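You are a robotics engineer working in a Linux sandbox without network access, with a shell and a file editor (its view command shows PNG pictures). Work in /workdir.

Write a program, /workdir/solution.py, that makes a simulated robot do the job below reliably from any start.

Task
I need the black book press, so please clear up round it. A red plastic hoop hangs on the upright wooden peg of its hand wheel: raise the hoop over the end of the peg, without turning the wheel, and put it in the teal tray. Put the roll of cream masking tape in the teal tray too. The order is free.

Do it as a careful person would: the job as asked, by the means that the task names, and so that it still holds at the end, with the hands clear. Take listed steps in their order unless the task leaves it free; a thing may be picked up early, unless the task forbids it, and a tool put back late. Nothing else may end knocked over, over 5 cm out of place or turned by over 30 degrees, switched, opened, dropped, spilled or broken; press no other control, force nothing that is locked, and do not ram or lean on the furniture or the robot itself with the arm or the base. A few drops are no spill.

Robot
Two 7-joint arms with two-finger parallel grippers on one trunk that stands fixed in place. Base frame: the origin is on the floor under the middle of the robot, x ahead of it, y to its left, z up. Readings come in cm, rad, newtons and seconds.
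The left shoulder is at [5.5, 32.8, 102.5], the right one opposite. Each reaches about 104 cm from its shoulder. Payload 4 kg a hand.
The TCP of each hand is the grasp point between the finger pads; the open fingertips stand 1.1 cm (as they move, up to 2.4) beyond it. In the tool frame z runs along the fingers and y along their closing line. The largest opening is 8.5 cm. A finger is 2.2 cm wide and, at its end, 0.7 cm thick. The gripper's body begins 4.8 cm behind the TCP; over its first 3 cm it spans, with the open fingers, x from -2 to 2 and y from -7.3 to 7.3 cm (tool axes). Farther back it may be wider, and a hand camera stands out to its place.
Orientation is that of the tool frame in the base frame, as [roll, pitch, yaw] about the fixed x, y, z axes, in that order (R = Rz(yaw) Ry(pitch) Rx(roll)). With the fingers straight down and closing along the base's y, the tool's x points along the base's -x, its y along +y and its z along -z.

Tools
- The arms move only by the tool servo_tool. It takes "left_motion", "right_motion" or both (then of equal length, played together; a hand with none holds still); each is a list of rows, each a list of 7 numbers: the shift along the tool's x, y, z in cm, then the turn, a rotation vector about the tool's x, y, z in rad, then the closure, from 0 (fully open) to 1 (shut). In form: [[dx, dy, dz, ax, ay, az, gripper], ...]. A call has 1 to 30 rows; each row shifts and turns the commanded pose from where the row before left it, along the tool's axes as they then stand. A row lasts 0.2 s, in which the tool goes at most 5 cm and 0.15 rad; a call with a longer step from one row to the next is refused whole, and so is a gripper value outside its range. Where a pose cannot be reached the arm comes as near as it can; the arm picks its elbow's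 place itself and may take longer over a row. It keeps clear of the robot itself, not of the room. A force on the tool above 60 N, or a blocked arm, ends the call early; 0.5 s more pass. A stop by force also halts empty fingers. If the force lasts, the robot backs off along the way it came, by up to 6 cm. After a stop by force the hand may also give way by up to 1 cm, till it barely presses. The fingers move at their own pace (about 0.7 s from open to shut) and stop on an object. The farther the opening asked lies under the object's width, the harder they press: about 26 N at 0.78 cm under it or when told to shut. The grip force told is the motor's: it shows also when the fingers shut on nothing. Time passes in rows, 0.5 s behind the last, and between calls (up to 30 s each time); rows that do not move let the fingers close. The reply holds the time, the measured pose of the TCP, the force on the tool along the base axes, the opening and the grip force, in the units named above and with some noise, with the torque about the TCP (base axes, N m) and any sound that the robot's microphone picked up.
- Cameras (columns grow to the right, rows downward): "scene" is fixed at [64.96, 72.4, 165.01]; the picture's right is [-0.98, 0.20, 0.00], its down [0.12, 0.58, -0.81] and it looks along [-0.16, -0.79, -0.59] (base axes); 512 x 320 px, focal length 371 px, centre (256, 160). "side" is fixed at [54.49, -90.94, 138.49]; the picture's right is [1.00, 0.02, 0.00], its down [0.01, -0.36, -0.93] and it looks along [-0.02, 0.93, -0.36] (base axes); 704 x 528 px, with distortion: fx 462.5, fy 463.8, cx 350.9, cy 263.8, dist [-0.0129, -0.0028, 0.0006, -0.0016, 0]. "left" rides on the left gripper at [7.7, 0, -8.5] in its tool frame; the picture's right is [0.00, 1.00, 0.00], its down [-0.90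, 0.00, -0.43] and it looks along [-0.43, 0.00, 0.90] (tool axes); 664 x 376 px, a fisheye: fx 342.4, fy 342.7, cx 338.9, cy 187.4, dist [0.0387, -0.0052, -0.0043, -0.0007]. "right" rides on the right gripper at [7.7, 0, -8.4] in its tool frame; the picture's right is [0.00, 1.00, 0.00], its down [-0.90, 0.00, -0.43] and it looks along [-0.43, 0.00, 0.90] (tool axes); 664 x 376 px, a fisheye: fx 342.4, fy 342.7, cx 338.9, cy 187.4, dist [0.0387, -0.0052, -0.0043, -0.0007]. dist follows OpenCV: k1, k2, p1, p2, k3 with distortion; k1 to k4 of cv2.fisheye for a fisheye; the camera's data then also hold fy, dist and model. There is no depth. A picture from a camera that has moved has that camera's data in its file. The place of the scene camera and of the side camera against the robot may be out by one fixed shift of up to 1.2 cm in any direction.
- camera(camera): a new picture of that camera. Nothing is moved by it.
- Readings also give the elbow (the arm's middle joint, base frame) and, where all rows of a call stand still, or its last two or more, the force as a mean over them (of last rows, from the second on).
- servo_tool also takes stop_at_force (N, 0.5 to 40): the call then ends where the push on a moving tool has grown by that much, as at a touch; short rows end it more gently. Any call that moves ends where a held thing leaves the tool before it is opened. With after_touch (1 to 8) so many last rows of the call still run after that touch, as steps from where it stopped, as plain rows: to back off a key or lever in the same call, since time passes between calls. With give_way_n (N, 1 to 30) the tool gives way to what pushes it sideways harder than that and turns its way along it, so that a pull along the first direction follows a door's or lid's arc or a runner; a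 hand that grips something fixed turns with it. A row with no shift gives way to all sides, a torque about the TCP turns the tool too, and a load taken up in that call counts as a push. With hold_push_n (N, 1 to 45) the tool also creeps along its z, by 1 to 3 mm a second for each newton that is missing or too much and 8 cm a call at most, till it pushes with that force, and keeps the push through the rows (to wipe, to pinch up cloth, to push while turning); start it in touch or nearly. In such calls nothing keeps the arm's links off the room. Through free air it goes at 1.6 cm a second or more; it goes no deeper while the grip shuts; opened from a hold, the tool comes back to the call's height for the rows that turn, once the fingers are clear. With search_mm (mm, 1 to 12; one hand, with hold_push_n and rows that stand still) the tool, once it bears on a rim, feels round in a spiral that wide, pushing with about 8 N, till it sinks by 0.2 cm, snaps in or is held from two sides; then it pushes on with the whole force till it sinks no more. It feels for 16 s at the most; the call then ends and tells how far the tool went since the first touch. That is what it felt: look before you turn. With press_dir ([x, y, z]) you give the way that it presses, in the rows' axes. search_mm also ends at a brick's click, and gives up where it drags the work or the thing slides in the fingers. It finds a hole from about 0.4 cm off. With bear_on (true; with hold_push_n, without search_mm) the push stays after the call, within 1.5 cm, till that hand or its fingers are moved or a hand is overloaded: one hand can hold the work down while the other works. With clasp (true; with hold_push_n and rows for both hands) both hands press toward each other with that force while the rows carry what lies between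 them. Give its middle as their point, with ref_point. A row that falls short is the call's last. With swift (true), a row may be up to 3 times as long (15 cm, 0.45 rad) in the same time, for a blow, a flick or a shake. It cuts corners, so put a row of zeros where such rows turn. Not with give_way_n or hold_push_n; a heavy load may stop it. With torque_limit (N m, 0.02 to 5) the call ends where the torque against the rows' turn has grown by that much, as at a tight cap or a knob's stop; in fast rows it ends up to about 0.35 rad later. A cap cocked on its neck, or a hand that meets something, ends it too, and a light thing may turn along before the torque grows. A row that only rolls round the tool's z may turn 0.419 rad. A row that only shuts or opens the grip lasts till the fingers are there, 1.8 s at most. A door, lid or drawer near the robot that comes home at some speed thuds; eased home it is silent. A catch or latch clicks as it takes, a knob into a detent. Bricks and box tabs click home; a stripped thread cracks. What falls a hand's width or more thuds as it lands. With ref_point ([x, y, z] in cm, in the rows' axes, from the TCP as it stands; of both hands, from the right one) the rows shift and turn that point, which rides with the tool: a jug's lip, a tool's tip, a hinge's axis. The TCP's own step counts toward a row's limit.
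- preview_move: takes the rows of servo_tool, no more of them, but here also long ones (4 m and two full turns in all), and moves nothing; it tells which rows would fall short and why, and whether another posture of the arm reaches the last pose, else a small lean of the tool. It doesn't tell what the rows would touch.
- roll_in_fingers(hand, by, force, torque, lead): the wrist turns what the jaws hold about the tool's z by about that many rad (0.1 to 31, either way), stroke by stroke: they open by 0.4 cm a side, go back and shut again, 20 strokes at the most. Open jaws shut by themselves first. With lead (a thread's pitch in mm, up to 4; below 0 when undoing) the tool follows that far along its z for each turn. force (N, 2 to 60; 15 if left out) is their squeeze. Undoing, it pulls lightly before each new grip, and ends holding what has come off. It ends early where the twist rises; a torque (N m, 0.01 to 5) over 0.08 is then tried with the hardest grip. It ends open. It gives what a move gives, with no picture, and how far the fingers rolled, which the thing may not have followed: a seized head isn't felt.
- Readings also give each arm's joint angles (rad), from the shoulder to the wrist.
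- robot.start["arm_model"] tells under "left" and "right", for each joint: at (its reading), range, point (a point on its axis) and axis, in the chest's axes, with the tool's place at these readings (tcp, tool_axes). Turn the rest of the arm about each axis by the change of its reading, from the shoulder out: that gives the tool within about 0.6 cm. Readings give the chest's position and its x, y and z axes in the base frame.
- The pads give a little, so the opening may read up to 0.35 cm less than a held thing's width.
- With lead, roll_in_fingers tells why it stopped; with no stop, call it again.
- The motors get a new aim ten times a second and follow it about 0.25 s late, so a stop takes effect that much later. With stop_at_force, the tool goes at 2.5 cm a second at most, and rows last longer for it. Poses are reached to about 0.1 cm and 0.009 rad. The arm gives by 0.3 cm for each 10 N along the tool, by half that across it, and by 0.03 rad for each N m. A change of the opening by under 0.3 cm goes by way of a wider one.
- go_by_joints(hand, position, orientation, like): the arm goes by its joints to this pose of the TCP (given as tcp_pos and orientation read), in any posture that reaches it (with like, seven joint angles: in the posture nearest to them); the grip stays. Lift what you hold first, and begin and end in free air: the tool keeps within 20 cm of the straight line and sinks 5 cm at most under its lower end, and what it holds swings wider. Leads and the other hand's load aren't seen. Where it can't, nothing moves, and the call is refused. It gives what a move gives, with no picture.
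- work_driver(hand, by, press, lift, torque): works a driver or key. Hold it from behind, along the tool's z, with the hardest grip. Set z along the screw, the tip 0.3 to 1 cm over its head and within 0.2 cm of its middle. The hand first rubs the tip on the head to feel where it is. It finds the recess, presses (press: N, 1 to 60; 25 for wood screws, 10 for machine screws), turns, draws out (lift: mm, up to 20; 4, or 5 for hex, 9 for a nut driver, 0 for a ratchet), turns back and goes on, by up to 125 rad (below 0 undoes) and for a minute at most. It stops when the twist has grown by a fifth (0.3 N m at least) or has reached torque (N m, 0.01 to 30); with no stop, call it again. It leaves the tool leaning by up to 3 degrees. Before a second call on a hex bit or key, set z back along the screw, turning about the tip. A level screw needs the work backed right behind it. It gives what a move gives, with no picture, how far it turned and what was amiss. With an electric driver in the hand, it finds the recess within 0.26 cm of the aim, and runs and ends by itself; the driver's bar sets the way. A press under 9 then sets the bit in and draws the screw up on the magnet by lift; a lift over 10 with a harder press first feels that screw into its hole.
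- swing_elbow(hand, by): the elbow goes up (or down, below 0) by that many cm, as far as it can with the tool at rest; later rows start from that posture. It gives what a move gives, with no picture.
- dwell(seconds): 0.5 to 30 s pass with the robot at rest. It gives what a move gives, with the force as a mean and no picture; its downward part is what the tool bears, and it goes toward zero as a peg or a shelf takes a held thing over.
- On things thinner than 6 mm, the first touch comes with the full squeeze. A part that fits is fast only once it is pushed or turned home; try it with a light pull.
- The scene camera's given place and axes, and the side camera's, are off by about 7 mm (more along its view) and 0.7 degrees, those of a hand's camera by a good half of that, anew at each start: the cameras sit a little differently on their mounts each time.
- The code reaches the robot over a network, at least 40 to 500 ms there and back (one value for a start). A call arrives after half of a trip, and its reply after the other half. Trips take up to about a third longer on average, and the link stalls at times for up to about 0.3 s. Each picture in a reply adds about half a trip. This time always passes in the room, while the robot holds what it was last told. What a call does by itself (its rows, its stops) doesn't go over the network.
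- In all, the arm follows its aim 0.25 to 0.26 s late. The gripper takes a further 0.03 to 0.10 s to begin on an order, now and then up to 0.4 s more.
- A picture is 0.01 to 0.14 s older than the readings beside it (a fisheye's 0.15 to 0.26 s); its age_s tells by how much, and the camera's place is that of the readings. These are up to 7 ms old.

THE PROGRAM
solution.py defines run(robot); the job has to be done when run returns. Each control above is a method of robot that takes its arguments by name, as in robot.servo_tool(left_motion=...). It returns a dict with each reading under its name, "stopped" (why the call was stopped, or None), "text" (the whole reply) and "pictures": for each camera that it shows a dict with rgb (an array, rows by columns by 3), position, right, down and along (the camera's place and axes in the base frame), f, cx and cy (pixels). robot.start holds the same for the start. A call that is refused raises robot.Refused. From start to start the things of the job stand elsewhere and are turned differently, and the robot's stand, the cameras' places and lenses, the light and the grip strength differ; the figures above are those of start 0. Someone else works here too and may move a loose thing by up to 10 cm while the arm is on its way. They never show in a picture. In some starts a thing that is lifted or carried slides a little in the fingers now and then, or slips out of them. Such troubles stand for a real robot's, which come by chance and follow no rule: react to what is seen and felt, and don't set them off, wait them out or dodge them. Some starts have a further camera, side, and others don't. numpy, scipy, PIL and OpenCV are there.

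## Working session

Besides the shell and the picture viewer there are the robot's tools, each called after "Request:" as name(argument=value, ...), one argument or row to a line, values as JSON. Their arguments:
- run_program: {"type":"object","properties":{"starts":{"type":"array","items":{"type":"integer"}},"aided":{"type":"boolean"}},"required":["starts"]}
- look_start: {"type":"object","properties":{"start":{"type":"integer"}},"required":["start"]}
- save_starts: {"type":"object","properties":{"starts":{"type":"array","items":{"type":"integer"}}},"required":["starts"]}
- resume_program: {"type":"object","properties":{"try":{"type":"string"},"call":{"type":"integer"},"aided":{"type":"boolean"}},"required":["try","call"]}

Start 0 reads:
clock: 0.0
left_tcp_pos: [37.37, 33.52, 112.94]
left_orientation: [-3.141, 0.002, 3.142]
left_force: [-0.6, -0.1, 0.6]
left_moment: [0.02, -0.01, 0.01]
left_finger_gap: 8.53
left_grasp_force: 0.0
left_joint angles: [-1.894, -0.344, -1.368, 1.567, -0.339, 1.641, -2.627]
left_elbow: [9.65, 18.49, 141.84]
right_tcp_pos: [37.34, -33.55, 112.93]
right_orientation: [3.142, 0.0, -3.141]
right_force: [-0.4, -0.1, 0.0]
right_moment: [0.01, 0.02, 0.0]
right_finger_gap: 8.5
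right_grasp_force: 0.0
right_joint angles: [1.408, -0.129, 1.295, 1.621, 0.124, 1.555, 3.023]
right_elbow: [6.24, -37.87, 144.29]
chest position: [0.02, 0.0, 102.48]
chest axes: [[1.0, 0.0, 0.0], [0.0, 1.0, 0.0], [0.0, 0.0, 1.0]]
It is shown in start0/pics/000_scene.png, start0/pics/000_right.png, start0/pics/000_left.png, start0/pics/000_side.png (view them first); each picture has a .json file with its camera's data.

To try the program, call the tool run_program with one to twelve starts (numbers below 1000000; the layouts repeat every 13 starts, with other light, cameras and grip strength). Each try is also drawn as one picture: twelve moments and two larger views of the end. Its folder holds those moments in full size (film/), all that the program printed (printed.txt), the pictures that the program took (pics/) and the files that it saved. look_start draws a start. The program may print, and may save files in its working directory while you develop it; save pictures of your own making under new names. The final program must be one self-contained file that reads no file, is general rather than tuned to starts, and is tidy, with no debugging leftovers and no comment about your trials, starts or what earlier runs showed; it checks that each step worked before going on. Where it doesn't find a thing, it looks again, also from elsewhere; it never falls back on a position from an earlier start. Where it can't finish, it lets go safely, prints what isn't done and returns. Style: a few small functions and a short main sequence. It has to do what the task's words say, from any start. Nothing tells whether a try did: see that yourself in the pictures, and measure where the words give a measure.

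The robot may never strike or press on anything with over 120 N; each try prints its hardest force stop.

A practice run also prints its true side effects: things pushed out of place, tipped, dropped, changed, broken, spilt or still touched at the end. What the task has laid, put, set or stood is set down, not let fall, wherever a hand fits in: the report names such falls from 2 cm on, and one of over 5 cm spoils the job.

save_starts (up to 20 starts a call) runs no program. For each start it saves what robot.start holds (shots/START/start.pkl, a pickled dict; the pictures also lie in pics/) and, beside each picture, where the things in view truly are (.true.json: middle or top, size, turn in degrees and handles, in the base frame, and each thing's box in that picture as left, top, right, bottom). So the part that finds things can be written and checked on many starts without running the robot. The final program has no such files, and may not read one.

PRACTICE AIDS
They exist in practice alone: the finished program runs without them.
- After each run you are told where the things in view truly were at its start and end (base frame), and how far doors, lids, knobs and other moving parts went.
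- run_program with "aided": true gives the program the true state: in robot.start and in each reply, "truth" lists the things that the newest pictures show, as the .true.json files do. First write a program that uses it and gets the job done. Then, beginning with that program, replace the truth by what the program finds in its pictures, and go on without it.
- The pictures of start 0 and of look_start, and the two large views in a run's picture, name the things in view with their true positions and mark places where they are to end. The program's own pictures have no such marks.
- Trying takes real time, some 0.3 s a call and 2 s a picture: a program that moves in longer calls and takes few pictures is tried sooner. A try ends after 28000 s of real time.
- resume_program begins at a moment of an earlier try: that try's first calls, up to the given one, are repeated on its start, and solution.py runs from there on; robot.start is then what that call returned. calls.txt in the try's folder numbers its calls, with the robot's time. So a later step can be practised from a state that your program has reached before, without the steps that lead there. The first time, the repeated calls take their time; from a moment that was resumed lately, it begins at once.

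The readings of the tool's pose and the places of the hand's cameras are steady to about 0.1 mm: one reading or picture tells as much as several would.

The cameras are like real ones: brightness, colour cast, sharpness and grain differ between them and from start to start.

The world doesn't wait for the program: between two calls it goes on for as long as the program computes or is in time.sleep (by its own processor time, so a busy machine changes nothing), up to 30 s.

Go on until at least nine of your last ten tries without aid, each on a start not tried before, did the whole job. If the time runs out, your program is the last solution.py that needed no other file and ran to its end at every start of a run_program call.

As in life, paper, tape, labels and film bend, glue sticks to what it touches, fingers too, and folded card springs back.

```bash
cd /workdir && ls -laR . | head -50 && cat start0/pics/*.json
```

```text
.:
total 16
drwxr-xr-x  4 agent agent 4096 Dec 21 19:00 .
drwxr-xr-x 22 root  root  4096 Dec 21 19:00 ..
drwxr-xr-x  2 agent agent 4096 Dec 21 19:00 pics
drwxr-xr-x  3 agent agent 4096 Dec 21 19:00 start0

./pics:
total 8
drwxr-xr-x 2 agent agent 4096 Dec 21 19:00 .
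drwxr-xr-x 4 agent agent 4096 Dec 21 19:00 ..

./start0:
total 12
drwxr-xr-x 3 agent agent 4096 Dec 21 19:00 .
drwxr-xr-x 4 agent agent 4096 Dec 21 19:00 ..
drwxr-xr-x 2 agent agent 4096 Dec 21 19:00 pics

./start0/pics:
total 1324
drwxr-xr-x 2 agent agent   4096 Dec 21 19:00 .
drwxr-xr-x 3 agent agent   4096 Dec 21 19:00 ..
-rw-r--r-- 1 agent agent    269 Jan  1  1970 000_left.json
-rw-r--r-- 1 agent agent 303083 Jan  1  1970 000_left.png
-rw-r--r-- 1 agent agent    272 Jan  1  1970 000_right.json
-rw-r--r-- 1 agent agent 297741 Jan  1  1970 000_right.png
-rw-r--r-- 1 agent agent    191 Jan  1  1970 000_scene.json
-rw-r--r-- 1 agent agent 251817 Jan  1  1970 000_scene.png
-rw-r--r-- 1 agent agent    276 Jan  1  1970 000_side.json
-rw-r--r-- 1 agent agent 474763 Jan  1  1970 000_side.png
{"position": [29.63, 33.46, 121.4], "right": [-0.001, 1.0, 0.0003], "down": [0.9018, 0.0007, 0.4322], "along": [0.4322, 0.0006, -0.9018], "f": 342.4, "cx": 338.9, "cy": 187.4, "fy": 342.7, "dist": [0.0387, -0.0052, -0.0043, -0.0007], "model": "fisheye", "age_s": 0.233}{"position": [29.76, -33.58, 121.43], "right": [-0.0017, 1.0, -0.0004], "down": [0.9023, 0.0017, 0.4313], "along": [0.4313, 0.0004, -0.9023], "f": 342.4, "cx": 338.9, "cy": 187.4, "fy": 342.7, "dist": [0.0387, -0.0052, -0.0043, -0.0007], "model": "fisheye", "age_s": 0.17}{"position": [64.96, 72.4, 165.01], "right": [-0.98, 0.1989, 0.0], "down": [0.1169, 0.5758, -0.8092], "along": [-0.161, -0.793, -0.5875], "f": 370.8, "cx": 256.0, "cy": 160.0, "age_s": 0.054}{"position": [54.49, -90.94, 138.49], "right": [0.9997, 0.0241, 0.0], "down": [0.0087, -0.3592, -0.9332], "along": [-0.0225, 0.9329, -0.3593], "f": 462.5, "cx": 350.9, "cy": 263.8, "fy": 463.8, "dist": [-0.0129, -0.0028, 0.0006, -0.0016, 0], "model": "radial", "age_s":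 0.035}
```

View /workdir/start0/pics/000_scene.png

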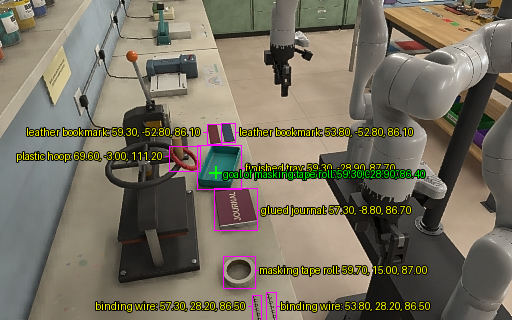

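View /workdir/start0/pics/000_side.png

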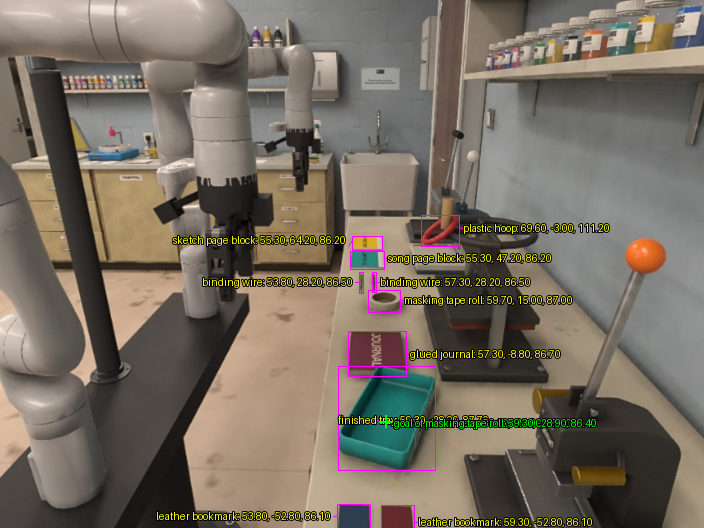

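View /workdir/start0/pics/000_left.png

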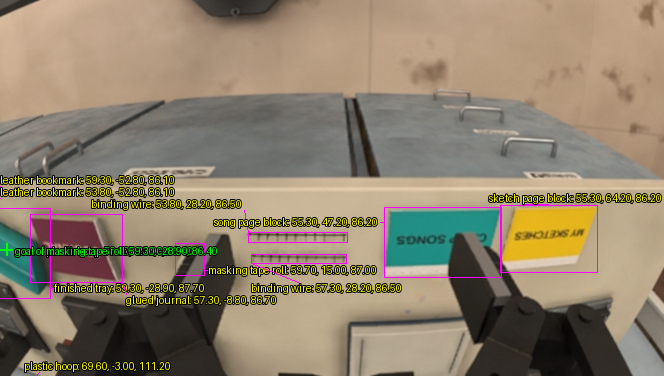

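View /workdir/start0/pics/000_right.png

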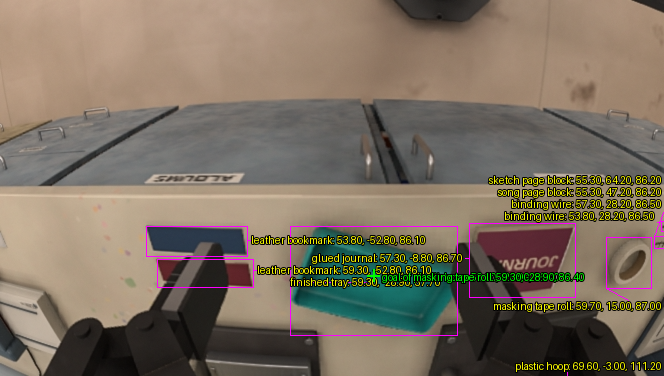

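Request:
save_starts(
  starts=[0,1,2,3,4,5,6,7,8,9,10,11,12,13,14,15,16,17,18,19],
)

```text
shots/0: start.pkl, pics/000_scene.true.json, pics/000_right.true.json, pics/000_left.true.json, pics/000_side.true.json
shots/1: start.pkl, pics/000_scene.true.json, pics/000_right.true.json, pics/000_left.true.json, pics/000_side.true.json
shots/2: start.pkl, pics/000_scene.true.json, pics/000_right.true.json, pics/000_left.true.json, pics/000_side.true.json
shots/3: start.pkl, pics/000_scene.true.json, pics/000_right.true.json, pics/000_left.true.json, pics/000_side.true.json
shots/4: start.pkl, pics/000_scene.true.json, pics/000_right.true.json, pics/000_left.true.json, pics/000_side.true.json
shots/5: start.pkl, pics/000_scene.true.json, pics/000_right.true.json, pics/000_left.true.json, pics/000_side.true.json
shots/6: start.pkl, pics/000_scene.true.json, pics/000_right.true.json, pics/000_left.true.json, pics/000_side.true.json
shots/7: start.pkl, pics/000_scene.true.json, pics/000_right.true.json, pics/000_left.true.json, pics/000_side.true.json
shots/8: start.pkl, pics/000_scene.true.json, pics/000_right.true.json, pics/000_left.true.json, pics/000_side.true.json
shots/9: start.pkl, pics/000_scene.true.json, pics/000_right.true.json, pics/000_left.true.json, pics/000_side.true.json
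shots/10: start.pkl, pics/000_scene.true.json, pics/000_right.true.json, pics/000_left.true.json, pics/000_side.true.json
shots/11: start.pkl, pics/000_scene.true.json, pics/000_right.true.json, pics/000_left.true.json, pics/000_side.true.json
shots/12: start.pkl, pics/000_scene.true.json, pics/000_right.true.json, pics/000_left.true.json, pics/000_side.true.json
shots/13: start.pkl, pics/000_scene.true.json, pics/000_right.true.json, pics/000_left.true.json, pics/000_side.true.json
shots/14: start.pkl, pics/000_scene.true.json, pics/000_right.true.json, pics/000_left.true.json, pics/000_side.true.json
shots/15: start.pkl, pics/000_scene.true.json, pics/000_right.true.json, pics/000_left.true.json, pics/000_side.true.json
shots/16: start.pkl, pics/000_scene.true.json, pics/000_right.true.json, pics/000_left.true.json, pics/000_side.true.json
shots/17: start.pkl, pics/000_scene.true.json, pics/000_right.true.json, pics/000_left.true.json, pics/000_side.true.json
shots/18: start.pkl, pics/000_scene.true.json, pics/000_right.true.json, pics/000_left.true.json, pics/000_side.true.json
shots/19: start.pkl, pics/000_scene.true.json, pics/000_right.true.json, pics/000_left.true.json, pics/000_side.true.json
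```

```bash
cd /workdir && ls -R shots/0 shots/1 && cat shots/0/pics/000_scene.true.json && python3 -c "
import pickle
d=pickle.load(open('shots/0/start.pkl','rb'))
for k,v in d.items():
    if k=='pictures':
        for c,p in v.items(): print(c,{a:(b if a!='rgb' else b.shape) for a,b in p.items()})
    else: print(k,v)
"; nproc; free -g; python3 -V; pip list 2>/dev/null
```

```text
shots/0:
pics
start.pkl

shots/0/pics:
000_left.json
000_left.png
000_left.true.json
000_right.json
000_right.png
000_right.true.json
000_scene.json
000_scene.png
000_scene.true.json
000_side.json
000_side.png
000_side.true.json

shots/1:
pics
start.pkl

shots/1/pics:
000_left.json
000_left.png
000_left.true.json
000_right.json
000_right.png
000_right.true.json
000_scene.json
000_scene.png
000_scene.true.json
000_side.json
000_side.png
000_side.true.json
{"time_s": 0.0, "things": [{"name": "plastic hoop", "centre": [69.6, -3.0, 111.2], "size": [9.3, 9.3, 1.7], "yaw": 90.0, "tilt": 39, "foot_top_z": [107.6, 114.8], "box": [169, 146, 200, 171]}, {"name": "finished tray", "top": [59.3, -28.9, 86.4], "size": [18.8, 9.8], "yaw": 71.0}, {"name": "masking tape roll", "centre": [59.7, 15.0, 87.0], "size": [8.4, 8.4, 2.0], "yaw": 70.0, "tilt": 0, "foot_top_z": [86.0, 88.0], "box": [223, 256, 255, 288]}, {"name": "binding wire", "centre": [53.8, 28.2, 86.5], "size": [12.8, 1.1, 1.0], "yaw": -90.0, "tilt": 0, "foot_top_z": [86.0, 86.9], "box": [266, 292, 276, 320]}, {"name": "binding wire", "centre": [57.3, 28.2, 86.5], "size": [12.8, 1.1, 1.0], "yaw": -90.0, "tilt": 0, "foot_top_z": [86.0, 86.9], "box": [252, 295, 261, 320]}, {"name": "finished tray", "centre": [59.3, -28.9, 87.7], "size": [20.0, 11.0, 3.5], "yaw": 71.0, "tilt": 0, "foot_top_z": [86.0, 89.5], "box": [197, 145, 241, 189]}, {"name": "song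 page block", "centre": [55.3, 47.2, 86.2], "size": [14.8, 10.5, 0.4], "yaw": -90.0, "tilt": 0, "foot_top_z": [86.0, 86.4]}, {"name": "leather bookmark", "centre": [53.8, -52.8, 86.1], "size": [14.0, 4.0, 0.3], "yaw": -90.0, "tilt": 0, "foot_top_z": [86.0, 86.3], "box": [221, 123, 235, 142]}, {"name": "leather bookmark", "centre": [59.3, -52.8, 86.1], "size": [14.0, 4.0, 0.3], "yaw": -90.0, "tilt": 0, "foot_top_z": [86.0, 86.3], "box": [207, 124, 221, 144]}, {"name": "glued journal", "centre": [57.3, -8.8, 86.7], "size": [15.0, 11.0, 1.4], "yaw": -90.0, "tilt": 0, "foot_top_z": [86.0, 87.4], "box": [214, 188, 257, 230]}, {"name": "sketch page block", "centre": [55.3, 64.2, 86.2], "size": [14.8, 10.5, 0.4], "yaw": -90.0, "tilt": 0, "foot_top_z": [86.0, 86.4]}]}stopped None
text clock: 0.0
left_tcp_pos: [37.37, 33.52, 112.94]
left_orientation: [-3.141, 0.002, 3.142]
left_force: [-0.6, -0.1, 0.6]
left_moment: [0.02, -0.01, 0.01]
left_finger_gap: 8.53
left_grasp_force: 0.0
left_joint angles: [-1.894, -0.344, -1.368, 1.567, -0.339, 1.641, -2.627]
left_elbow: [9.65, 18.49, 141.84]
right_tcp_pos: [37.34, -33.55, 112.93]
right_orientation: [3.142, 0.0, -3.141]
right_force: [-0.4, -0.1, 0.0]
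right_moment: [0.01, 0.02, 0.0]
right_finger_gap: 8.5
right_grasp_force: 0.0
right_joint angles: [1.408, -0.129, 1.295, 1.621, 0.124, 1.555, 3.023]
right_elbow: [6.24, -37.87, 144.29]
chest position: [0.02, 0.0, 102.48]
chest axes: [[1.0, 0.0, 0.0], [0.0, 1.0, 0.0], [0.0, 0.0, 1.0]]
clock 0.0
left_tcp_pos [37.37, 33.52, 112.94]
left_orientation [-3.141, 0.002, 3.142]
left_force [-0.6, -0.1, 0.6]
left_moment [0.02, -0.01, 0.01]
left_finger_gap 8.53
left_grasp_force 0.0
left_joint angles [-1.894, -0.344, -1.368, 1.567, -0.339, 1.641, -2.627]
left_elbow [9.65, 18.49, 141.84]
right_tcp_pos [37.34, -33.55, 112.93]
right_orientation [3.142, 0.0, -3.141]
right_force [-0.4, -0.1, 0.0]
right_moment [0.01, 0.02, 0.0]
right_finger_gap 8.5
right_grasp_force 0.0
right_joint angles [1.408, -0.129, 1.295, 1.621, 0.124, 1.555, 3.023]
right_elbow [6.24, -37.87, 144.29]
chest position [0.02, 0.0, 102.48]
chest axes [[1.0, 0.0, 0.0], [0.0, 1.0, 0.0], [0.0, 0.0, 1.0]]
scene {'position': array([ 64.96,  72.4 , 165.01]), 'right': array([-0.98  ,  0.1989,  0.    ]), 'down': array([ 0.1169,  0.5758, -0.8092]), 'along': array([-0.161 , -0.793 , -0.5875]), 'f': 370.8, 'cx': 256.0, 'cy': 160.0, 'age_s': 0.054, 'rgb': (320, 512, 3)}
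right {'position': array([ 29.76, -33.58, 121.43]), 'right': array([-1.7e-03,  1.0e+00, -4.0e-04]), 'down': array([0.9023, 0.0017, 0.4313]), 'along': array([ 4.313e-01,  4.000e-04, -9.023e-01]), 'f': 342.4, 'cx': 338.9, 'cy': 187.4, 'fy': 342.7, 'dist': array([ 0.0387, -0.0052, -0.0043, -0.0007]), 'model': 'fisheye', 'age_s': 0.17, 'rgb': (376, 664, 3)}
left {'position': array([ 29.63,  33.46, 121.4 ]), 'right': array([-1.e-03,  1.e+00,  3.e-04]), 'down': array([9.018e-01, 7.000e-04, 4.322e-01]), 'along': array([ 4.322e-01,  6.000e-04, -9.018e-01]), 'f': 342.4, 'cx': 338.9, 'cy': 187.4, 'fy': 342.7, 'dist': array([ 0.0387, -0.0052, -0.0043, -0.0007]), 'model': 'fisheye', 'age_s': 0.233, 'rgb': (376, 664, 3)}
side {'position': array([ 54.49, -90.94, 138.49]), 'right': array([0.9997, 0.0241, 0.    ]), 'down': array([ 0.0087, -0.3592, -0.9332]), 'along': array([-0.0225,  0.9329, -0.3593]), 'f': 462.5, 'cx': 350.9, 'cy': 263.8, 'fy': 463.8, 'dist': array([-0.0129, -0.0028,  0.0006, -0.0016,  0.    ]), 'model': 'radial', 'age_s': 0.035, 'rgb': (528, 704, 3)}
arm_model {'left': {'at': [-1.89368, -0.34366, -1.36781, 1.56818, -0.33772, 1.64009, -2.62759], 'range': [[-3.05433, 3.05433], [-2.19911, 2.19911], [-3.05433, 3.05433], [0.03491, 2.53073], [-3.05433, 3.05433], [-2.04204, 2.04204], [-3.05433, 3.05433]], 'point': [[6.0, 33.0, -12.84], [5.49, 32.83, 0.0], [7.14, 25.91, 19.81], [9.69, 18.67, 39.41], [28.11, 28.36, 40.66], [37.32, 33.54, 41.41], [37.36, 33.53, 24.66]], 'axis': [[0.0, 0.0, -1.0], [-0.9483, -0.3174, 0.0], [0.1069, -0.3195, 0.9415], [-0.4838, 0.8106, 0.33], [0.8689, 0.49, 0.0704], [-0.4912, 0.8711, -0.0006], [0.0014, 0.0001, -1.0]], 'slides': [False, False, False, False, False, False, False], 'tcp': [37.37, 33.53, 10.46], 'tool_axes': [[-1.0, 0.0006, -0.0014], [0.0006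, 1.0, 0.0001], [0.0014, 0.0001, -1.0]]}, 'right': {'at': [1.409, -0.12898, 1.29503, 1.62176, 0.12409, 1.55509, 3.02343], 'range': [[-3.05433, 3.05433], [-2.19911, 2.19911], [-3.05433, 3.05433], [0.03491, 2.53073], [-3.05433, 3.05433], [-2.04204, 2.04204], [-3.05433, 3.05433]], 'point': [[6.0, -33.0, -12.84], [6.53, -33.09, 0.0], [6.72, -35.86, 20.86], [6.21, -37.9, 41.81], [26.84, -34.82, 41.56], [37.35, -33.55, 41.39], [37.35, -33.54, 24.65]], 'axis': [[0.0, 0.0, 1.0], [-0.9869, 0.1611, 0.0], [0.0207, 0.127, -0.9917], [-0.115, 0.9856, 0.1238], [-0.9929, -0.1178, 0.0156], [-0.1178, 0.993, 0.0], [-0.0001, 0.0, 1.0]], 'slides': [False, False, False, False, False, False, False], 'tcp': [37.35, -33.54, 10.44], 'tool_axes': [[-1.0, 0.0, -0.0001], [0.0, 1.0, 0.0], [0.0001, 0.0, -1.0]]}}
2
               total        used        free      shared  buff/cache   available
Mem:               3           0           3           0           0           3
Swap:              0           0           0
Python 3.13.15
```

```bash
cd /workdir && mkdir -p dev && cat > dev/summ.py <<'E'
import pickle,json,glob,numpy as np
from PIL import Image
import sys
ims=[]
for s in range(20):
    d=pickle.load(open(f'shots/{s}/start.pkl','rb'))
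    T={}
    for f in glob.glob(f'shots/{s}/pics/*.true.json'):
        for t in json.load(open(f))['things']:
            if 'centre' in t: T[(t['name'],tuple(t['centre']))]=t
    print('==',s,list(d['pictures']),d['left_tcp_pos'],d['right_tcp_pos'],d['chest position'],d['pictures']['scene']['position'],d['pictures']['scene']['f'],d['pictures']['scene']['rgb'].shape, d['pictures']['left']['rgb'].shape,d['pictures']['left'].get('model'))
    for k,t in T.items():
        if any(w in k[0] for w in ('hoop','tape','tray')): print('   ',t['name'],t['centre'],t['size'],t['yaw'],t['tilt'],t['foot_top_z'])
    print('    others',[(k[0],k[1]) for k in T if not any(w in k[0] for w in ('hoop','tape','tray'))])
E
python3 dev/summ.py; python3 -c "
import cv2,scipy,numpy,PIL;print(cv2.__version__,scipy.__version__,numpy.__version__,PIL.__version__)"; python3 -c "import matplotlib; print(matplotlib.__version__)"
```

```text
== 0 ['scene', 'right', 'left', 'side'] [37.37, 33.52, 112.94] [37.34, -33.55, 112.93] [0.02, 0.0, 102.48] [ 64.96  72.4  165.01] 370.8 (320, 512, 3) (376, 664, 3) fisheye
    plastic hoop [69.6, -3.0, 111.2] [9.3, 9.3, 1.7] 90.0 39 [107.6, 114.8]
    masking tape roll [59.7, 15.0, 87.0] [8.4, 8.4, 2.0] 70.0 0 [86.0, 88.0]
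    finished tray [59.3, -28.9, 87.7] [20.0, 11.0, 3.5] 71.0 0 [86.0, 89.5]
    others [('binding wire', (53.8, 28.2, 86.5)), ('binding wire', (57.3, 28.2, 86.5)), ('song page block', (55.3, 47.2, 86.2)), ('leather bookmark', (53.8, -52.8, 86.1)), ('leather bookmark', (59.3, -52.8, 86.1)), ('glued journal', (57.3, -8.8, 86.7)), ('sketch page block', (55.3, 64.2, 86.2))]
== 1 ['scene', 'right', 'left', 'side'] [37.36, 33.53, 112.91] [37.37, -33.54, 112.95] [-0.01, -0.02, 102.47] [ 86.89 -49.19 179.04] 365.4 (320, 512, 3) (376, 664, 3) fisheye
    plastic hoop [74.6, -18.0, 111.2] [9.3, 9.3, 1.7] 90.0 39 [107.6, 114.8]
    masking tape roll [59.0, 16.7, 87.0] [8.4, 8.4, 2.0] -6.0 0 [86.0, 88.0]
    finished tray [63.6, -19.3, 87.7] [20.0, 11.0, 3.5] 79.0 0 [86.0, 89.5]
    others [('binding wire', (58.8, 38.1, 86.5)), ('leather bookmark', (58.8, -42.9, 86.1)), ('binding wire', (62.3, 38.1, 86.5)), ('leather bookmark', (64.3, -42.9, 86.1)), ('song page block', (60.3, 57.1, 86.2))]
== 2 ['scene', 'right', 'left', 'side'] [37.42, 33.53, 112.93] [37.35, -33.53, 112.91] [0.0, 0.0, 102.47] [ 65.91  68.52 173.36] 304.3 (320, 512, 3) (376, 664, 3) fisheye
    plastic hoop [74.6, -3.0, 111.2] [9.3, 9.3, 1.7] 90.0 39 [107.6, 114.8]
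    masking tape roll [84.8, 29.7, 87.0] [8.4, 8.4, 2.0] -28.0 0 [86.0, 88.0]
    finished tray [63.0, -11.1, 87.7] [20.0, 11.0, 3.5] 90.0 0 [86.0, 89.5]
    others [('leather bookmark', (58.8, -32.1, 86.1)), ('binding wire', (58.8, 48.9, 86.5)), ('leather bookmark', (64.3, -32.1, 86.1)), ('binding wire', (62.3, 48.9, 86.5)), ('glued journal', (62.3, 11.9, 86.7))]
== 3 ['scene', 'right', 'left', 'side'] [37.36, 33.54, 112.92] [37.34, -33.56, 112.94] [0.0, 0.0, 102.47] [ 76.23 -52.34 182.11] 350.6 (320, 512, 3) (376, 664, 3) fisheye
    plastic hoop [69.6, -8.0, 111.2] [9.3, 9.3, 1.7] 90.0 39 [107.6, 114.8]
    masking tape roll [72.1, 12.6, 87.0] [8.4, 8.4, 2.0] 116.0 0 [86.0, 88.0]
    finished tray [59.5, -21.1, 87.7] [20.0, 11.0, 3.5] 123.0 0 [86.0, 89.5]
    others [('binding wire', (53.8, 37.1, 86.5)), ('leather bookmark', (53.8, -43.9, 86.1)), ('binding wire', (57.3, 37.1, 86.5)), ('leather bookmark', (59.3, -43.9, 86.1)), ('song page block', (55.3, 56.1, 86.2))]
== 4 ['scene', 'right', 'left', 'side'] [37.36, 33.52, 112.93] [37.35, -33.56, 112.91] [0.0, 0.0, 102.46] [ 75.39  54.17 184.77] 404.4 (320, 512, 3) (376, 664, 3) fisheye
    plastic hoop [69.6, -3.0, 111.2] [9.3, 9.3, 1.7] 90.0 39 [107.6, 114.8]
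    masking tape roll [72.4, 18.0, 87.0] [8.4, 8.4, 2.0] 46.0 0 [86.0, 88.0]
    finished tray [63.9, -26.8, 87.7] [20.0, 11.0, 3.5] -17.0 0 [86.0, 89.5]
    others [('binding wire', (53.8, 38.7, 86.5)), ('leather bookmark', (53.8, -42.3, 86.1)), ('binding wire', (57.3, 38.7, 86.5)), ('leather bookmark', (59.3, -42.3, 86.1)), ('song page block', (55.3, 57.7, 86.2))]
== 5 ['scene', 'right', 'left', 'side'] [37.33, 33.54, 112.9] [37.37, -33.54, 112.94] [0.01, 0.01, 102.5] [ 65.86  72.59 153.76] 302.4 (320, 512, 3) (376, 664, 3) fisheye
    plastic hoop [74.6, -8.0, 111.2] [9.3, 9.3, 1.7] 90.0 39 [107.6, 114.8]
    masking tape roll [66.4, 20.4, 87.0] [8.4, 8.4, 2.0] 160.0 0 [86.0, 88.0]
    finished tray [61.9, -16.2, 87.7] [20.0, 11.0, 3.5] 94.0 0 [86.0, 89.5]
    others [('leather bookmark', (58.8, -37.7, 86.1)), ('binding wire', (58.8, 43.3, 86.5)), ('binding wire', (62.3, 43.3, 86.5)), ('leather bookmark', (64.3, -37.7, 86.1))]
== 6 ['scene', 'right', 'left', 'side'] [37.39, 33.55, 112.94] [37.35, -33.54, 112.92] [-0.01, 0.03, 102.48] [ 79.2  -54.95 185.92] 333.5 (320, 512, 3) (376, 664, 3) fisheye
    plastic hoop [69.6, -3.0, 111.2] [9.3, 9.3, 1.7] 90.0 39 [107.6, 114.8]
    masking tape roll [76.1, 25.6, 87.0] [8.4, 8.4, 2.0] 160.0 0 [86.0, 88.0]
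    finished tray [59.6, -28.7, 87.7] [20.0, 11.0, 3.5] -51.0 0 [86.0, 89.5]
    others [('binding wire', (53.8, 29.1, 86.5)), ('binding wire', (57.3, 29.1, 86.5)), ('song page block', (55.3, 48.1, 86.2)), ('leather bookmark', (53.8, -51.9, 86.1)), ('leather bookmark', (59.3, -51.9, 86.1)), ('glued journal', (57.3, -7.9, 86.7))]
== 7 ['scene', 'right', 'left', 'side'] [37.38, 33.54, 112.95] [37.38, -33.52, 112.93] [0.01, 0.01, 102.5] [ 67.59  69.83 166.65] 304.5 (320, 512, 3) (376, 664, 3) fisheye
    plastic hoop [74.6, -8.0, 111.2] [9.3, 9.3, 1.7] 90.0 39 [107.6, 114.8]
    masking tape roll [78.0, 24.3, 87.0] [8.4, 8.4, 2.0] -100.0 0 [86.0, 88.0]
    finished tray [58.8, -34.5, 87.7] [20.0, 11.0, 3.5] 98.0 0 [86.0, 89.5]
    others [('binding wire', (58.8, 24.4, 86.5)), ('song page block', (60.3, 43.4, 86.2)), ('binding wire', (62.3, 24.4, 86.5)), ('leather bookmark', (58.8, -56.6, 86.1)), ('glued journal', (62.3, -12.6, 86.7)), ('sketch page block', (60.3, 60.4, 86.2)), ('leather bookmark', (64.3, -56.6, 86.1))]
== 8 ['scene', 'right', 'left', 'side'] [37.33, 33.55, 112.9] [37.36, -33.54, 112.93] [-0.0, 0.02, 102.48] [ 72.06  47.78 177.86] 360.2 (320, 512, 3) (376, 664, 3) fisheye
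    plastic hoop [69.6, -3.0, 111.2] [9.3, 9.3, 1.7] 90.0 39 [107.6, 114.8]
    masking tape roll [70.7, 18.0, 87.0] [8.4, 8.4, 2.0] 147.0 0 [86.0, 88.0]
    finished tray [56.4, -13.7, 87.7] [20.0, 11.0, 3.5] 20.0 0 [86.0, 89.5]
    others [('leather bookmark', (53.8, -35.9, 86.1)), ('binding wire', (53.8, 45.1, 86.5)), ('leather bookmark', (59.3, -35.9, 86.1)), ('binding wire', (57.3, 45.1, 86.5)), ('glued journal', (57.3, 8.1, 86.7)), ('song page block', (55.3, 64.1, 86.2))]
== 9 ['scene', 'right', 'left', 'side'] [37.39, 33.52, 112.94] [37.35, -33.57, 112.91] [0.0, -0.0, 102.47] [ 79.65 -64.11 184.82] 321.4 (320, 512, 3) (376, 664, 3) fisheye
    plastic hoop [74.6, -8.0, 111.2] [9.3, 9.3, 1.7] 90.0 39 [107.6, 114.8]
    masking tape roll [64.6, 8.1, 87.0] [8.4, 8.4, 2.0] -20.0 0 [86.0, 88.0]
    others [('binding wire', (62.8, 29.0, 86.5)), ('binding wire', (66.3, 29.0, 86.5)), ('song page block', (64.3, 48.0, 86.2)), ('leather bookmark', (62.8, -52.0, 86.1)), ('leather bookmark', (68.3, -52.0, 86.1))]
== 10 ['scene', 'right', 'left', 'side'] [37.39, 33.53, 112.9] [37.36, -33.57, 112.89] [-0.01, 0.01, 102.49] [ 43.52  65.51 172.71] 357.2 (320, 512, 3) (376, 664, 3) fisheye
    plastic hoop [69.6, -3.0, 111.2] [9.3, 9.3, 1.7] 90.0 39 [107.6, 114.8]
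    masking tape roll [69.5, 16.8, 87.0] [8.4, 8.4, 2.0] -117.0 0 [86.0, 88.0]
    finished tray [53.1, -35.1, 87.7] [20.0, 11.0, 3.5] 95.0 0 [86.0, 89.5]
    others [('binding wire', (53.8, 22.8, 86.5)), ('song page block', (55.3, 41.8, 86.2)), ('binding wire', (57.3, 22.8, 86.5)), ('glued journal', (57.3, -14.2, 86.7)), ('leather bookmark', (53.8, -58.2, 86.1)), ('sketch page block', (55.3, 58.8, 86.2)), ('leather bookmark', (59.3, -58.2, 86.1))]
== 11 ['scene', 'right', 'left', 'side'] [37.34, 33.51, 112.9] [37.35, -33.54, 112.93] [-0.01, -0.0, 102.48] [ 53.41 -60.43 182.42] 386.6 (320, 512, 3) (376, 664, 3) fisheye
    plastic hoop [69.6, -3.0, 111.2] [9.3, 9.3, 1.7] 90.0 39 [107.6, 114.8]
    masking tape roll [77.8, 25.0, 87.0] [8.4, 8.4, 2.0] 6.0 0 [86.0, 88.0]
    finished tray [72.3, -24.6, 87.7] [20.0, 11.0, 3.5] -10.0 0 [86.0, 89.5]
    others [('leather bookmark', (53.8, -32.9, 86.1)), ('binding wire', (53.8, 48.1, 86.5)), ('leather bookmark', (59.3, -32.9, 86.1)), ('binding wire', (57.3, 48.1, 86.5)), ('glued journal', (57.3, 11.1, 86.7))]
== 12 ['scene', 'right', 'left', 'side'] [37.38, 33.54, 112.91] [37.39, -33.55, 112.91] [-0.0, 0.01, 102.48] [ 81.76 -60.7  173.32] 356.3 (320, 512, 3) (376, 664, 3) fisheye
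    plastic hoop [74.6, -8.0, 111.2] [9.3, 9.3, 1.7] 90.0 39 [107.6, 114.8]
    masking tape roll [69.0, 51.4, 87.0] [8.4, 8.4, 2.0] -6.0 0 [86.0, 88.0]
    finished tray [60.6, -17.2, 87.7] [20.0, 11.0, 3.5] -149.0 0 [86.0, 89.5]
    others [('leather bookmark', (58.8, -34.4, 86.1)), ('binding wire', (58.8, 46.6, 86.5)), ('leather bookmark', (64.3, -34.4, 86.1)), ('binding wire', (62.3, 46.6, 86.5)), ('glued journal', (62.3, 9.6, 86.7))]
== 13 ['scene', 'right', 'left', 'side'] [37.4, 33.53, 112.93] [37.38, -33.54, 112.95] [-0.01, -0.0, 102.46] [ 73.47  68.12 168.57] 390.0 (320, 512, 3) (376, 664, 3) fisheye
    plastic hoop [69.6, -3.0, 111.2] [9.3, 9.3, 1.7] 90.0 39 [107.6, 114.8]
    masking tape roll [59.7, 15.0, 87.0] [8.4, 8.4, 2.0] 70.0 0 [86.0, 88.0]
    finished tray [59.3, -28.9, 87.7] [20.0, 11.0, 3.5] 71.0 0 [86.0, 89.5]
    others [('binding wire', (53.8, 28.2, 86.5)), ('binding wire', (57.3, 28.2, 86.5)), ('song page block', (55.3, 47.2, 86.2)), ('leather bookmark', (53.8, -52.8, 86.1)), ('leather bookmark', (59.3, -52.8, 86.1)), ('glued journal', (57.3, -8.8, 86.7)), ('sketch page block', (55.3, 64.2, 86.2))]
== 14 ['scene', 'right', 'left', 'side'] [37.34, 33.54, 112.9] [37.38, -33.56, 112.92] [-0.0, -0.0, 102.48] [ 96.1  -80.76 196.34] 439.6 (320, 512, 3) (376, 664, 3) fisheye
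    plastic hoop [74.6, -18.0, 111.2] [9.3, 9.3, 1.7] 90.0 39 [107.6, 114.8]
    masking tape roll [59.0, 16.7, 87.0] [8.4, 8.4, 2.0] -6.0 0 [86.0, 88.0]
    finished tray [63.6, -19.3, 87.7] [20.0, 11.0, 3.5] 79.0 0 [86.0, 89.5]
    others [('binding wire', (58.8, 38.1, 86.5)), ('leather bookmark', (58.8, -42.9, 86.1)), ('binding wire', (62.3, 38.1, 86.5)), ('leather bookmark', (64.3, -42.9, 86.1)), ('song page block', (60.3, 57.1, 86.2))]
== 15 ['scene', 'right', 'left', 'side'] [37.38, 33.56, 112.92] [37.38, -33.54, 112.92] [-0.02, 0.01, 102.48] [ 89.75 -61.88 173.02] 415.9 (320, 512, 3) (376, 664, 3) fisheye
    plastic hoop [74.6, -3.0, 111.2] [9.3, 9.3, 1.7] 90.0 39 [107.6, 114.8]
    masking tape roll [84.8, 29.7, 87.0] [8.4, 8.4, 2.0] -28.0 0 [86.0, 88.0]
    finished tray [63.0, -11.1, 87.7] [20.0, 11.0, 3.5] 90.0 0 [86.0, 89.5]
    others [('leather bookmark', (58.8, -32.1, 86.1)), ('binding wire', (58.8, 48.9, 86.5)), ('leather bookmark', (64.3, -32.1, 86.1)), ('binding wire', (62.3, 48.9, 86.5)), ('glued journal', (62.3, 11.9, 86.7))]
== 16 ['scene', 'right', 'left', 'side'] [37.34, 33.53, 112.9] [37.35, -33.54, 112.92] [0.01, -0.01, 102.46] [ 94.49  75.83 203.13] 439.6 (320, 512, 3) (376, 664, 3) fisheye
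    plastic hoop [69.6, -8.0, 111.2] [9.3, 9.3, 1.7] 90.0 39 [107.6, 114.8]
    masking tape roll [72.1, 12.6, 87.0] [8.4, 8.4, 2.0] 116.0 0 [86.0, 88.0]
    finished tray [59.5, -21.1, 87.7] [20.0, 11.0, 3.5] 123.0 0 [86.0, 89.5]
    others [('binding wire', (53.8, 37.1, 86.5)), ('leather bookmark', (53.8, -43.9, 86.1)), ('binding wire', (57.3, 37.1, 86.5)), ('leather bookmark', (59.3, -43.9, 86.1)), ('song page block', (55.3, 56.1, 86.2))]
== 17 ['scene', 'right', 'left', 'side'] [37.36, 33.56, 112.94] [37.34, -33.56, 112.94] [-0.01, -0.0, 102.49] [ 92.36  41.16 187.36] 413.4 (320, 512, 3) (376, 664, 3) fisheye
    plastic hoop [69.6, -3.0, 111.2] [9.3, 9.3, 1.7] 90.0 39 [107.6, 114.8]
    masking tape roll [72.4, 18.0, 87.0] [8.4, 8.4, 2.0] 46.0 0 [86.0, 88.0]
    finished tray [63.9, -26.8, 87.7] [20.0, 11.0, 3.5] -17.0 0 [86.0, 89.5]
    others [('binding wire', (53.8, 38.7, 86.5)), ('leather bookmark', (53.8, -42.3, 86.1)), ('binding wire', (57.3, 38.7, 86.5)), ('leather bookmark', (59.3, -42.3, 86.1)), ('song page block', (55.3, 57.7, 86.2))]
== 18 ['scene', 'right', 'left', 'side'] [37.39, 33.54, 112.93] [37.36, -33.54, 112.92] [0.01, 0.01, 102.48] [ 81.62 -42.16 182.03] 367.8 (320, 512, 3) (376, 664, 3) fisheye
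    plastic hoop [74.6, -8.0, 111.2] [9.3, 9.3, 1.7] 90.0 39 [107.6, 114.8]
    masking tape roll [66.4, 20.4, 87.0] [8.4, 8.4, 2.0] 160.0 0 [86.0, 88.0]
    finished tray [61.9, -16.2, 87.7] [20.0, 11.0, 3.5] 94.0 0 [86.0, 89.5]
    others [('leather bookmark', (58.8, -37.7, 86.1)), ('binding wire', (58.8, 43.3, 86.5)), ('binding wire', (62.3, 43.3, 86.5)), ('leather bookmark', (64.3, -37.7, 86.1))]
== 19 ['scene', 'right', 'left', 'side'] [37.38, 33.53, 112.94] [37.35, -33.55, 112.92] [0.0, -0.01, 102.48] [ 40.78  62.53 175.27] 340.7 (320, 512, 3) (376, 664, 3) fisheye
    plastic hoop [69.6, -3.0, 111.2] [9.3, 9.3, 1.7] 90.0 39 [107.6, 114.8]
    masking tape roll [76.1, 25.6, 87.0] [8.4, 8.4, 2.0] 160.0 0 [86.0, 88.0]
    finished tray [59.6, -28.7, 87.7] [20.0, 11.0, 3.5] -51.0 0 [86.0, 89.5]
    others [('binding wire', (53.8, 29.1, 86.5)), ('binding wire', (57.3, 29.1, 86.5)), ('song page block', (55.3, 48.1, 86.2)), ('leather bookmark', (53.8, -51.9, 86.1)), ('leather bookmark', (59.3, -51.9, 86.1)), ('glued journal', (57.3, -7.9, 86.7))]
4.12.0 1.16.1 2.3.5 12.3.0Traceback (most recent call last):
  File "<string>", line 1, in <module>
    import matplotlib; print(matplotlib.__version__)
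    ^^^^^^^^^^^^^^^^^
ModuleNotFoundError: No module named 'matplotlib'
```

```bash
cd /workdir && cat > dev/mont.py <<'E'
import sys,numpy as np
from PIL import Image, ImageDraw
def mont(files,out,cols,scale=1.0,labels=None):
    ims=[Image.open(f).convert('RGB') if isinstance(f,str) else Image.fromarray(f) for f in files]
    w=int(max(i.width for i in ims)*scale);h=int(max(i.height for i in ims)*scale)
    rows=(len(ims)+cols-1)//cols
    M=Image.new('RGB',(w*cols,h*rows))
    for k,i in enumerate(ims):
        i=i.resize((int(i.width*scale),int(i.height*scale)),Image.LANCZOS)
        ImageDraw.Draw(i).text((3,3),str(labels[k] if labels else k),fill=(255,255,0))
        M.paste(i,((k%cols)*w,(k//cols)*h))
    M.save(out)
if __name__=='__main__':
    mont(sys.argv[4:],sys.argv[1],int(sys.argv[2]),float(sys.argv[3]),[a[-30:] for a in sys.argv[4:]])
E
python3 dev/mont.py dev/m1.png 3 1 shots/{0,1,2,3,4,5,6,7,8,9,10,11}/pics/000_scene.png; python3 dev/mont.py dev/m2.png 3 0.8 shots/{1,2,3,4,5,6,7,8,9}/pics/000_side.png
```

```text
(no output)
```

View /workdir/dev/m1.png

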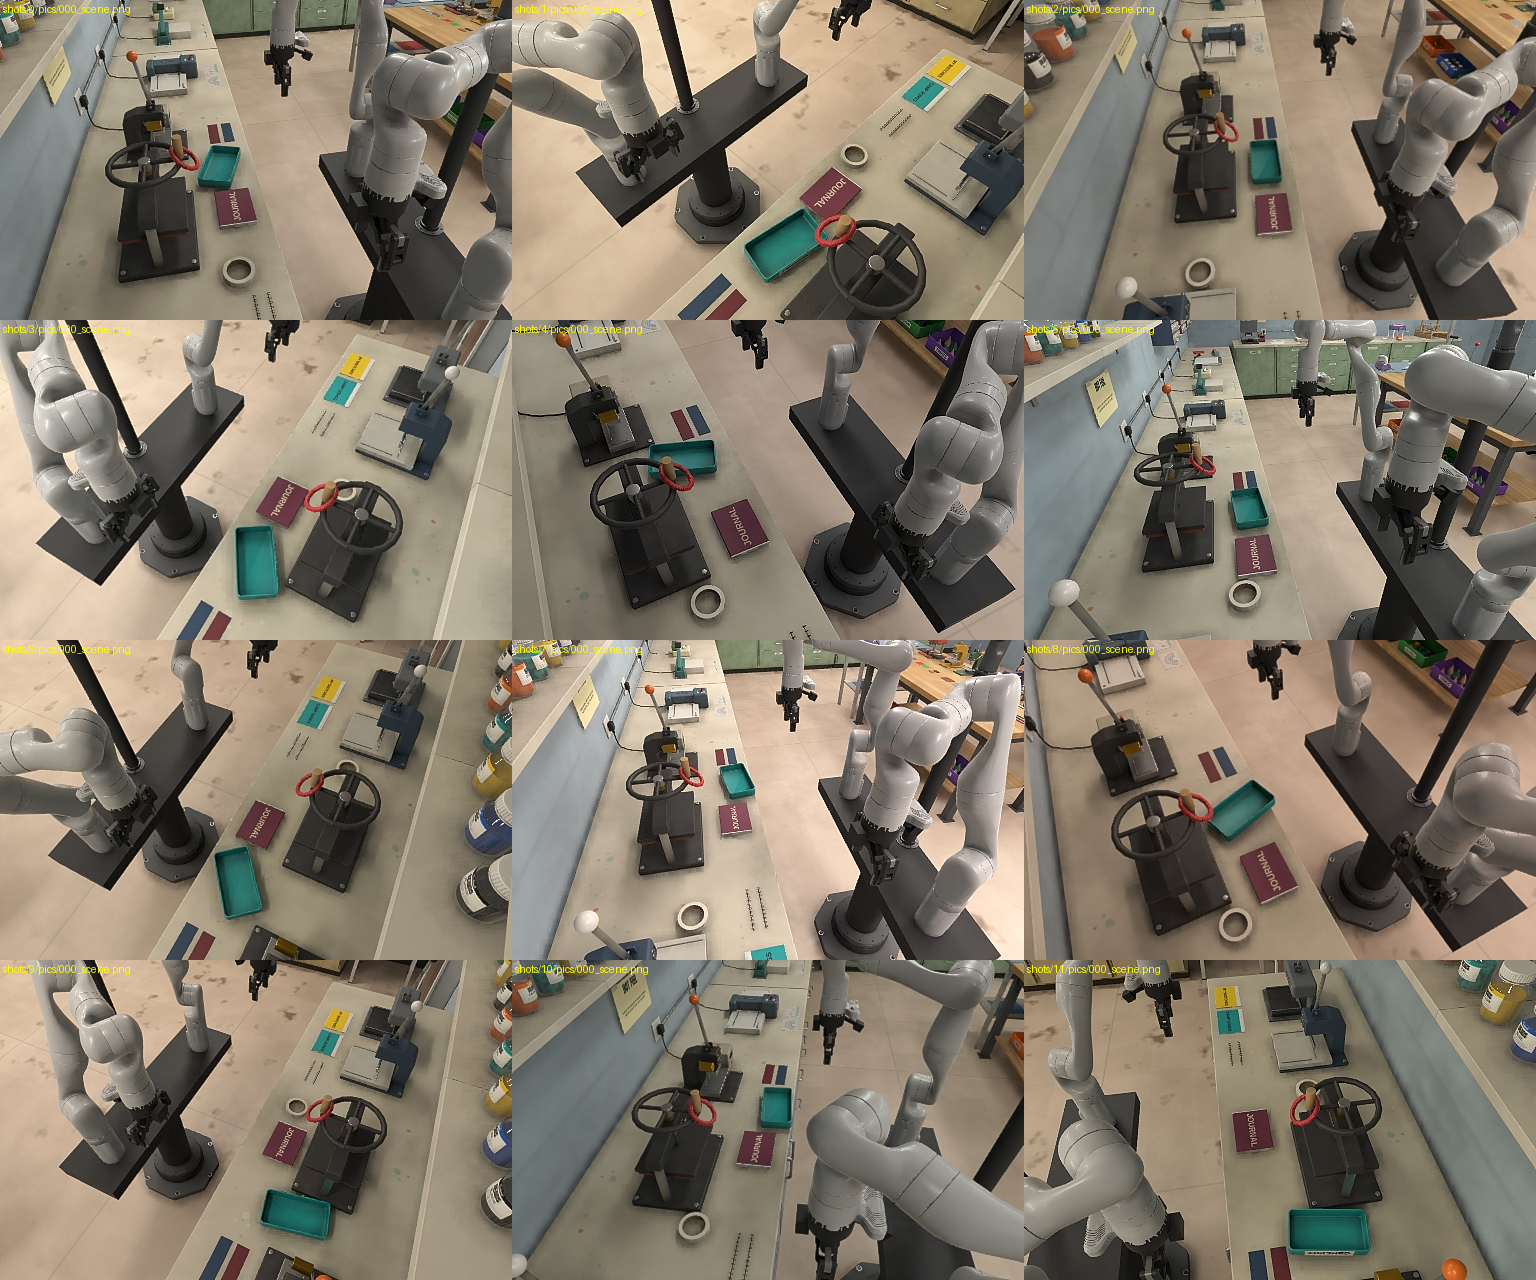

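View /workdir/dev/m2.png

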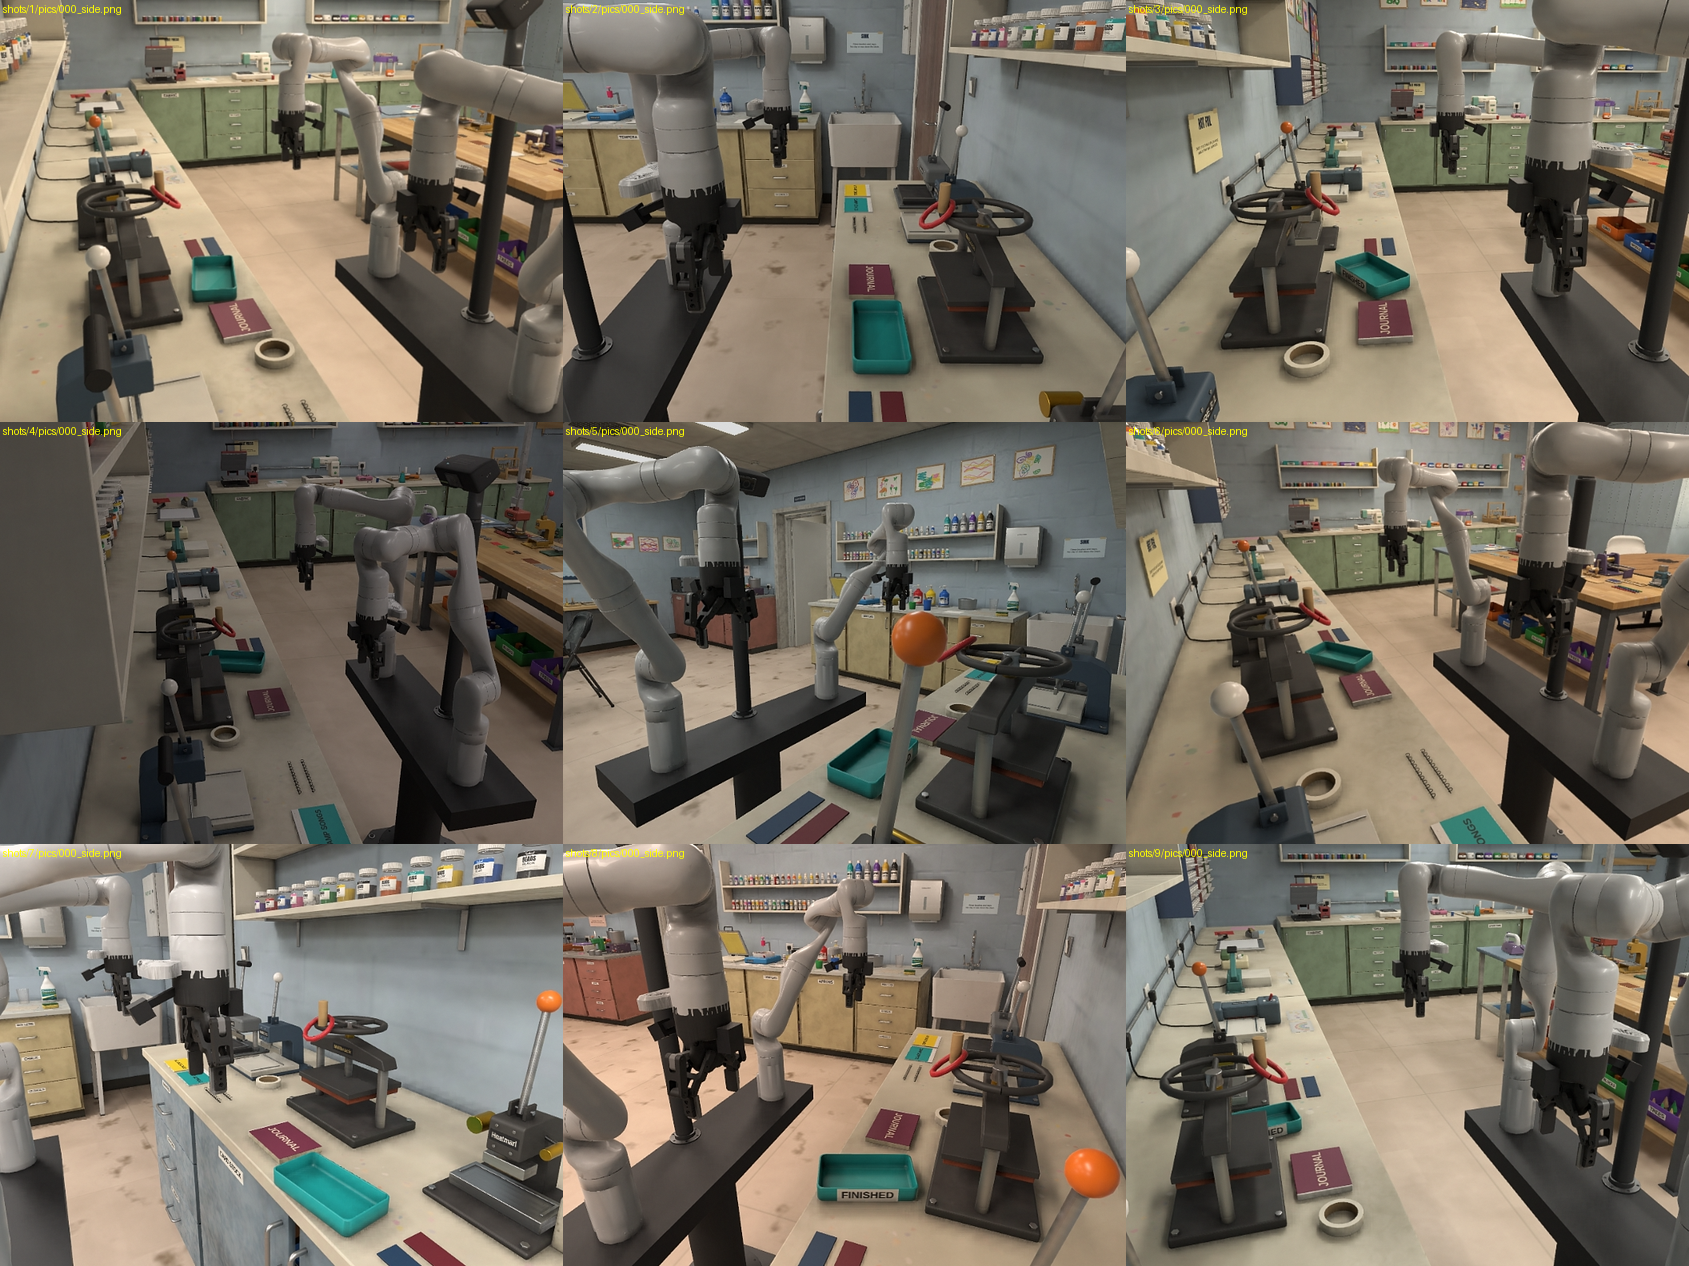

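```bash
cd /workdir && cat > dev/crop.py <<'E'
import pickle,json,numpy as np,sys
sys.path.insert(0,'dev')
from mont import mont
from PIL import Image
ims=[];lab=[]
for s in range(20):
    d=pickle.load(open(f'shots/{s}/start.pkl','rb'))
    for t in json.load(open(f'shots/{s}/pics/000_side.true.json'))['things']:
        if 'hoop' in t['name'] and 'box' in t:
            l,tp,r,b=t['box'];cx,cy=(l+r)//2,(tp+b)//2
            im=Image.fromarray(d['pictures']['side']['rgb']).crop((cx-50,cy-50,cx+50,cy+50)).resize((400,400),Image.BICUBIC)
            ims.append(np.array(im));lab.append(s)
mont(ims[:16],'dev/m3.png',4,1,lab)
E
python3 dev/crop.py
```

```text
(no output)
```

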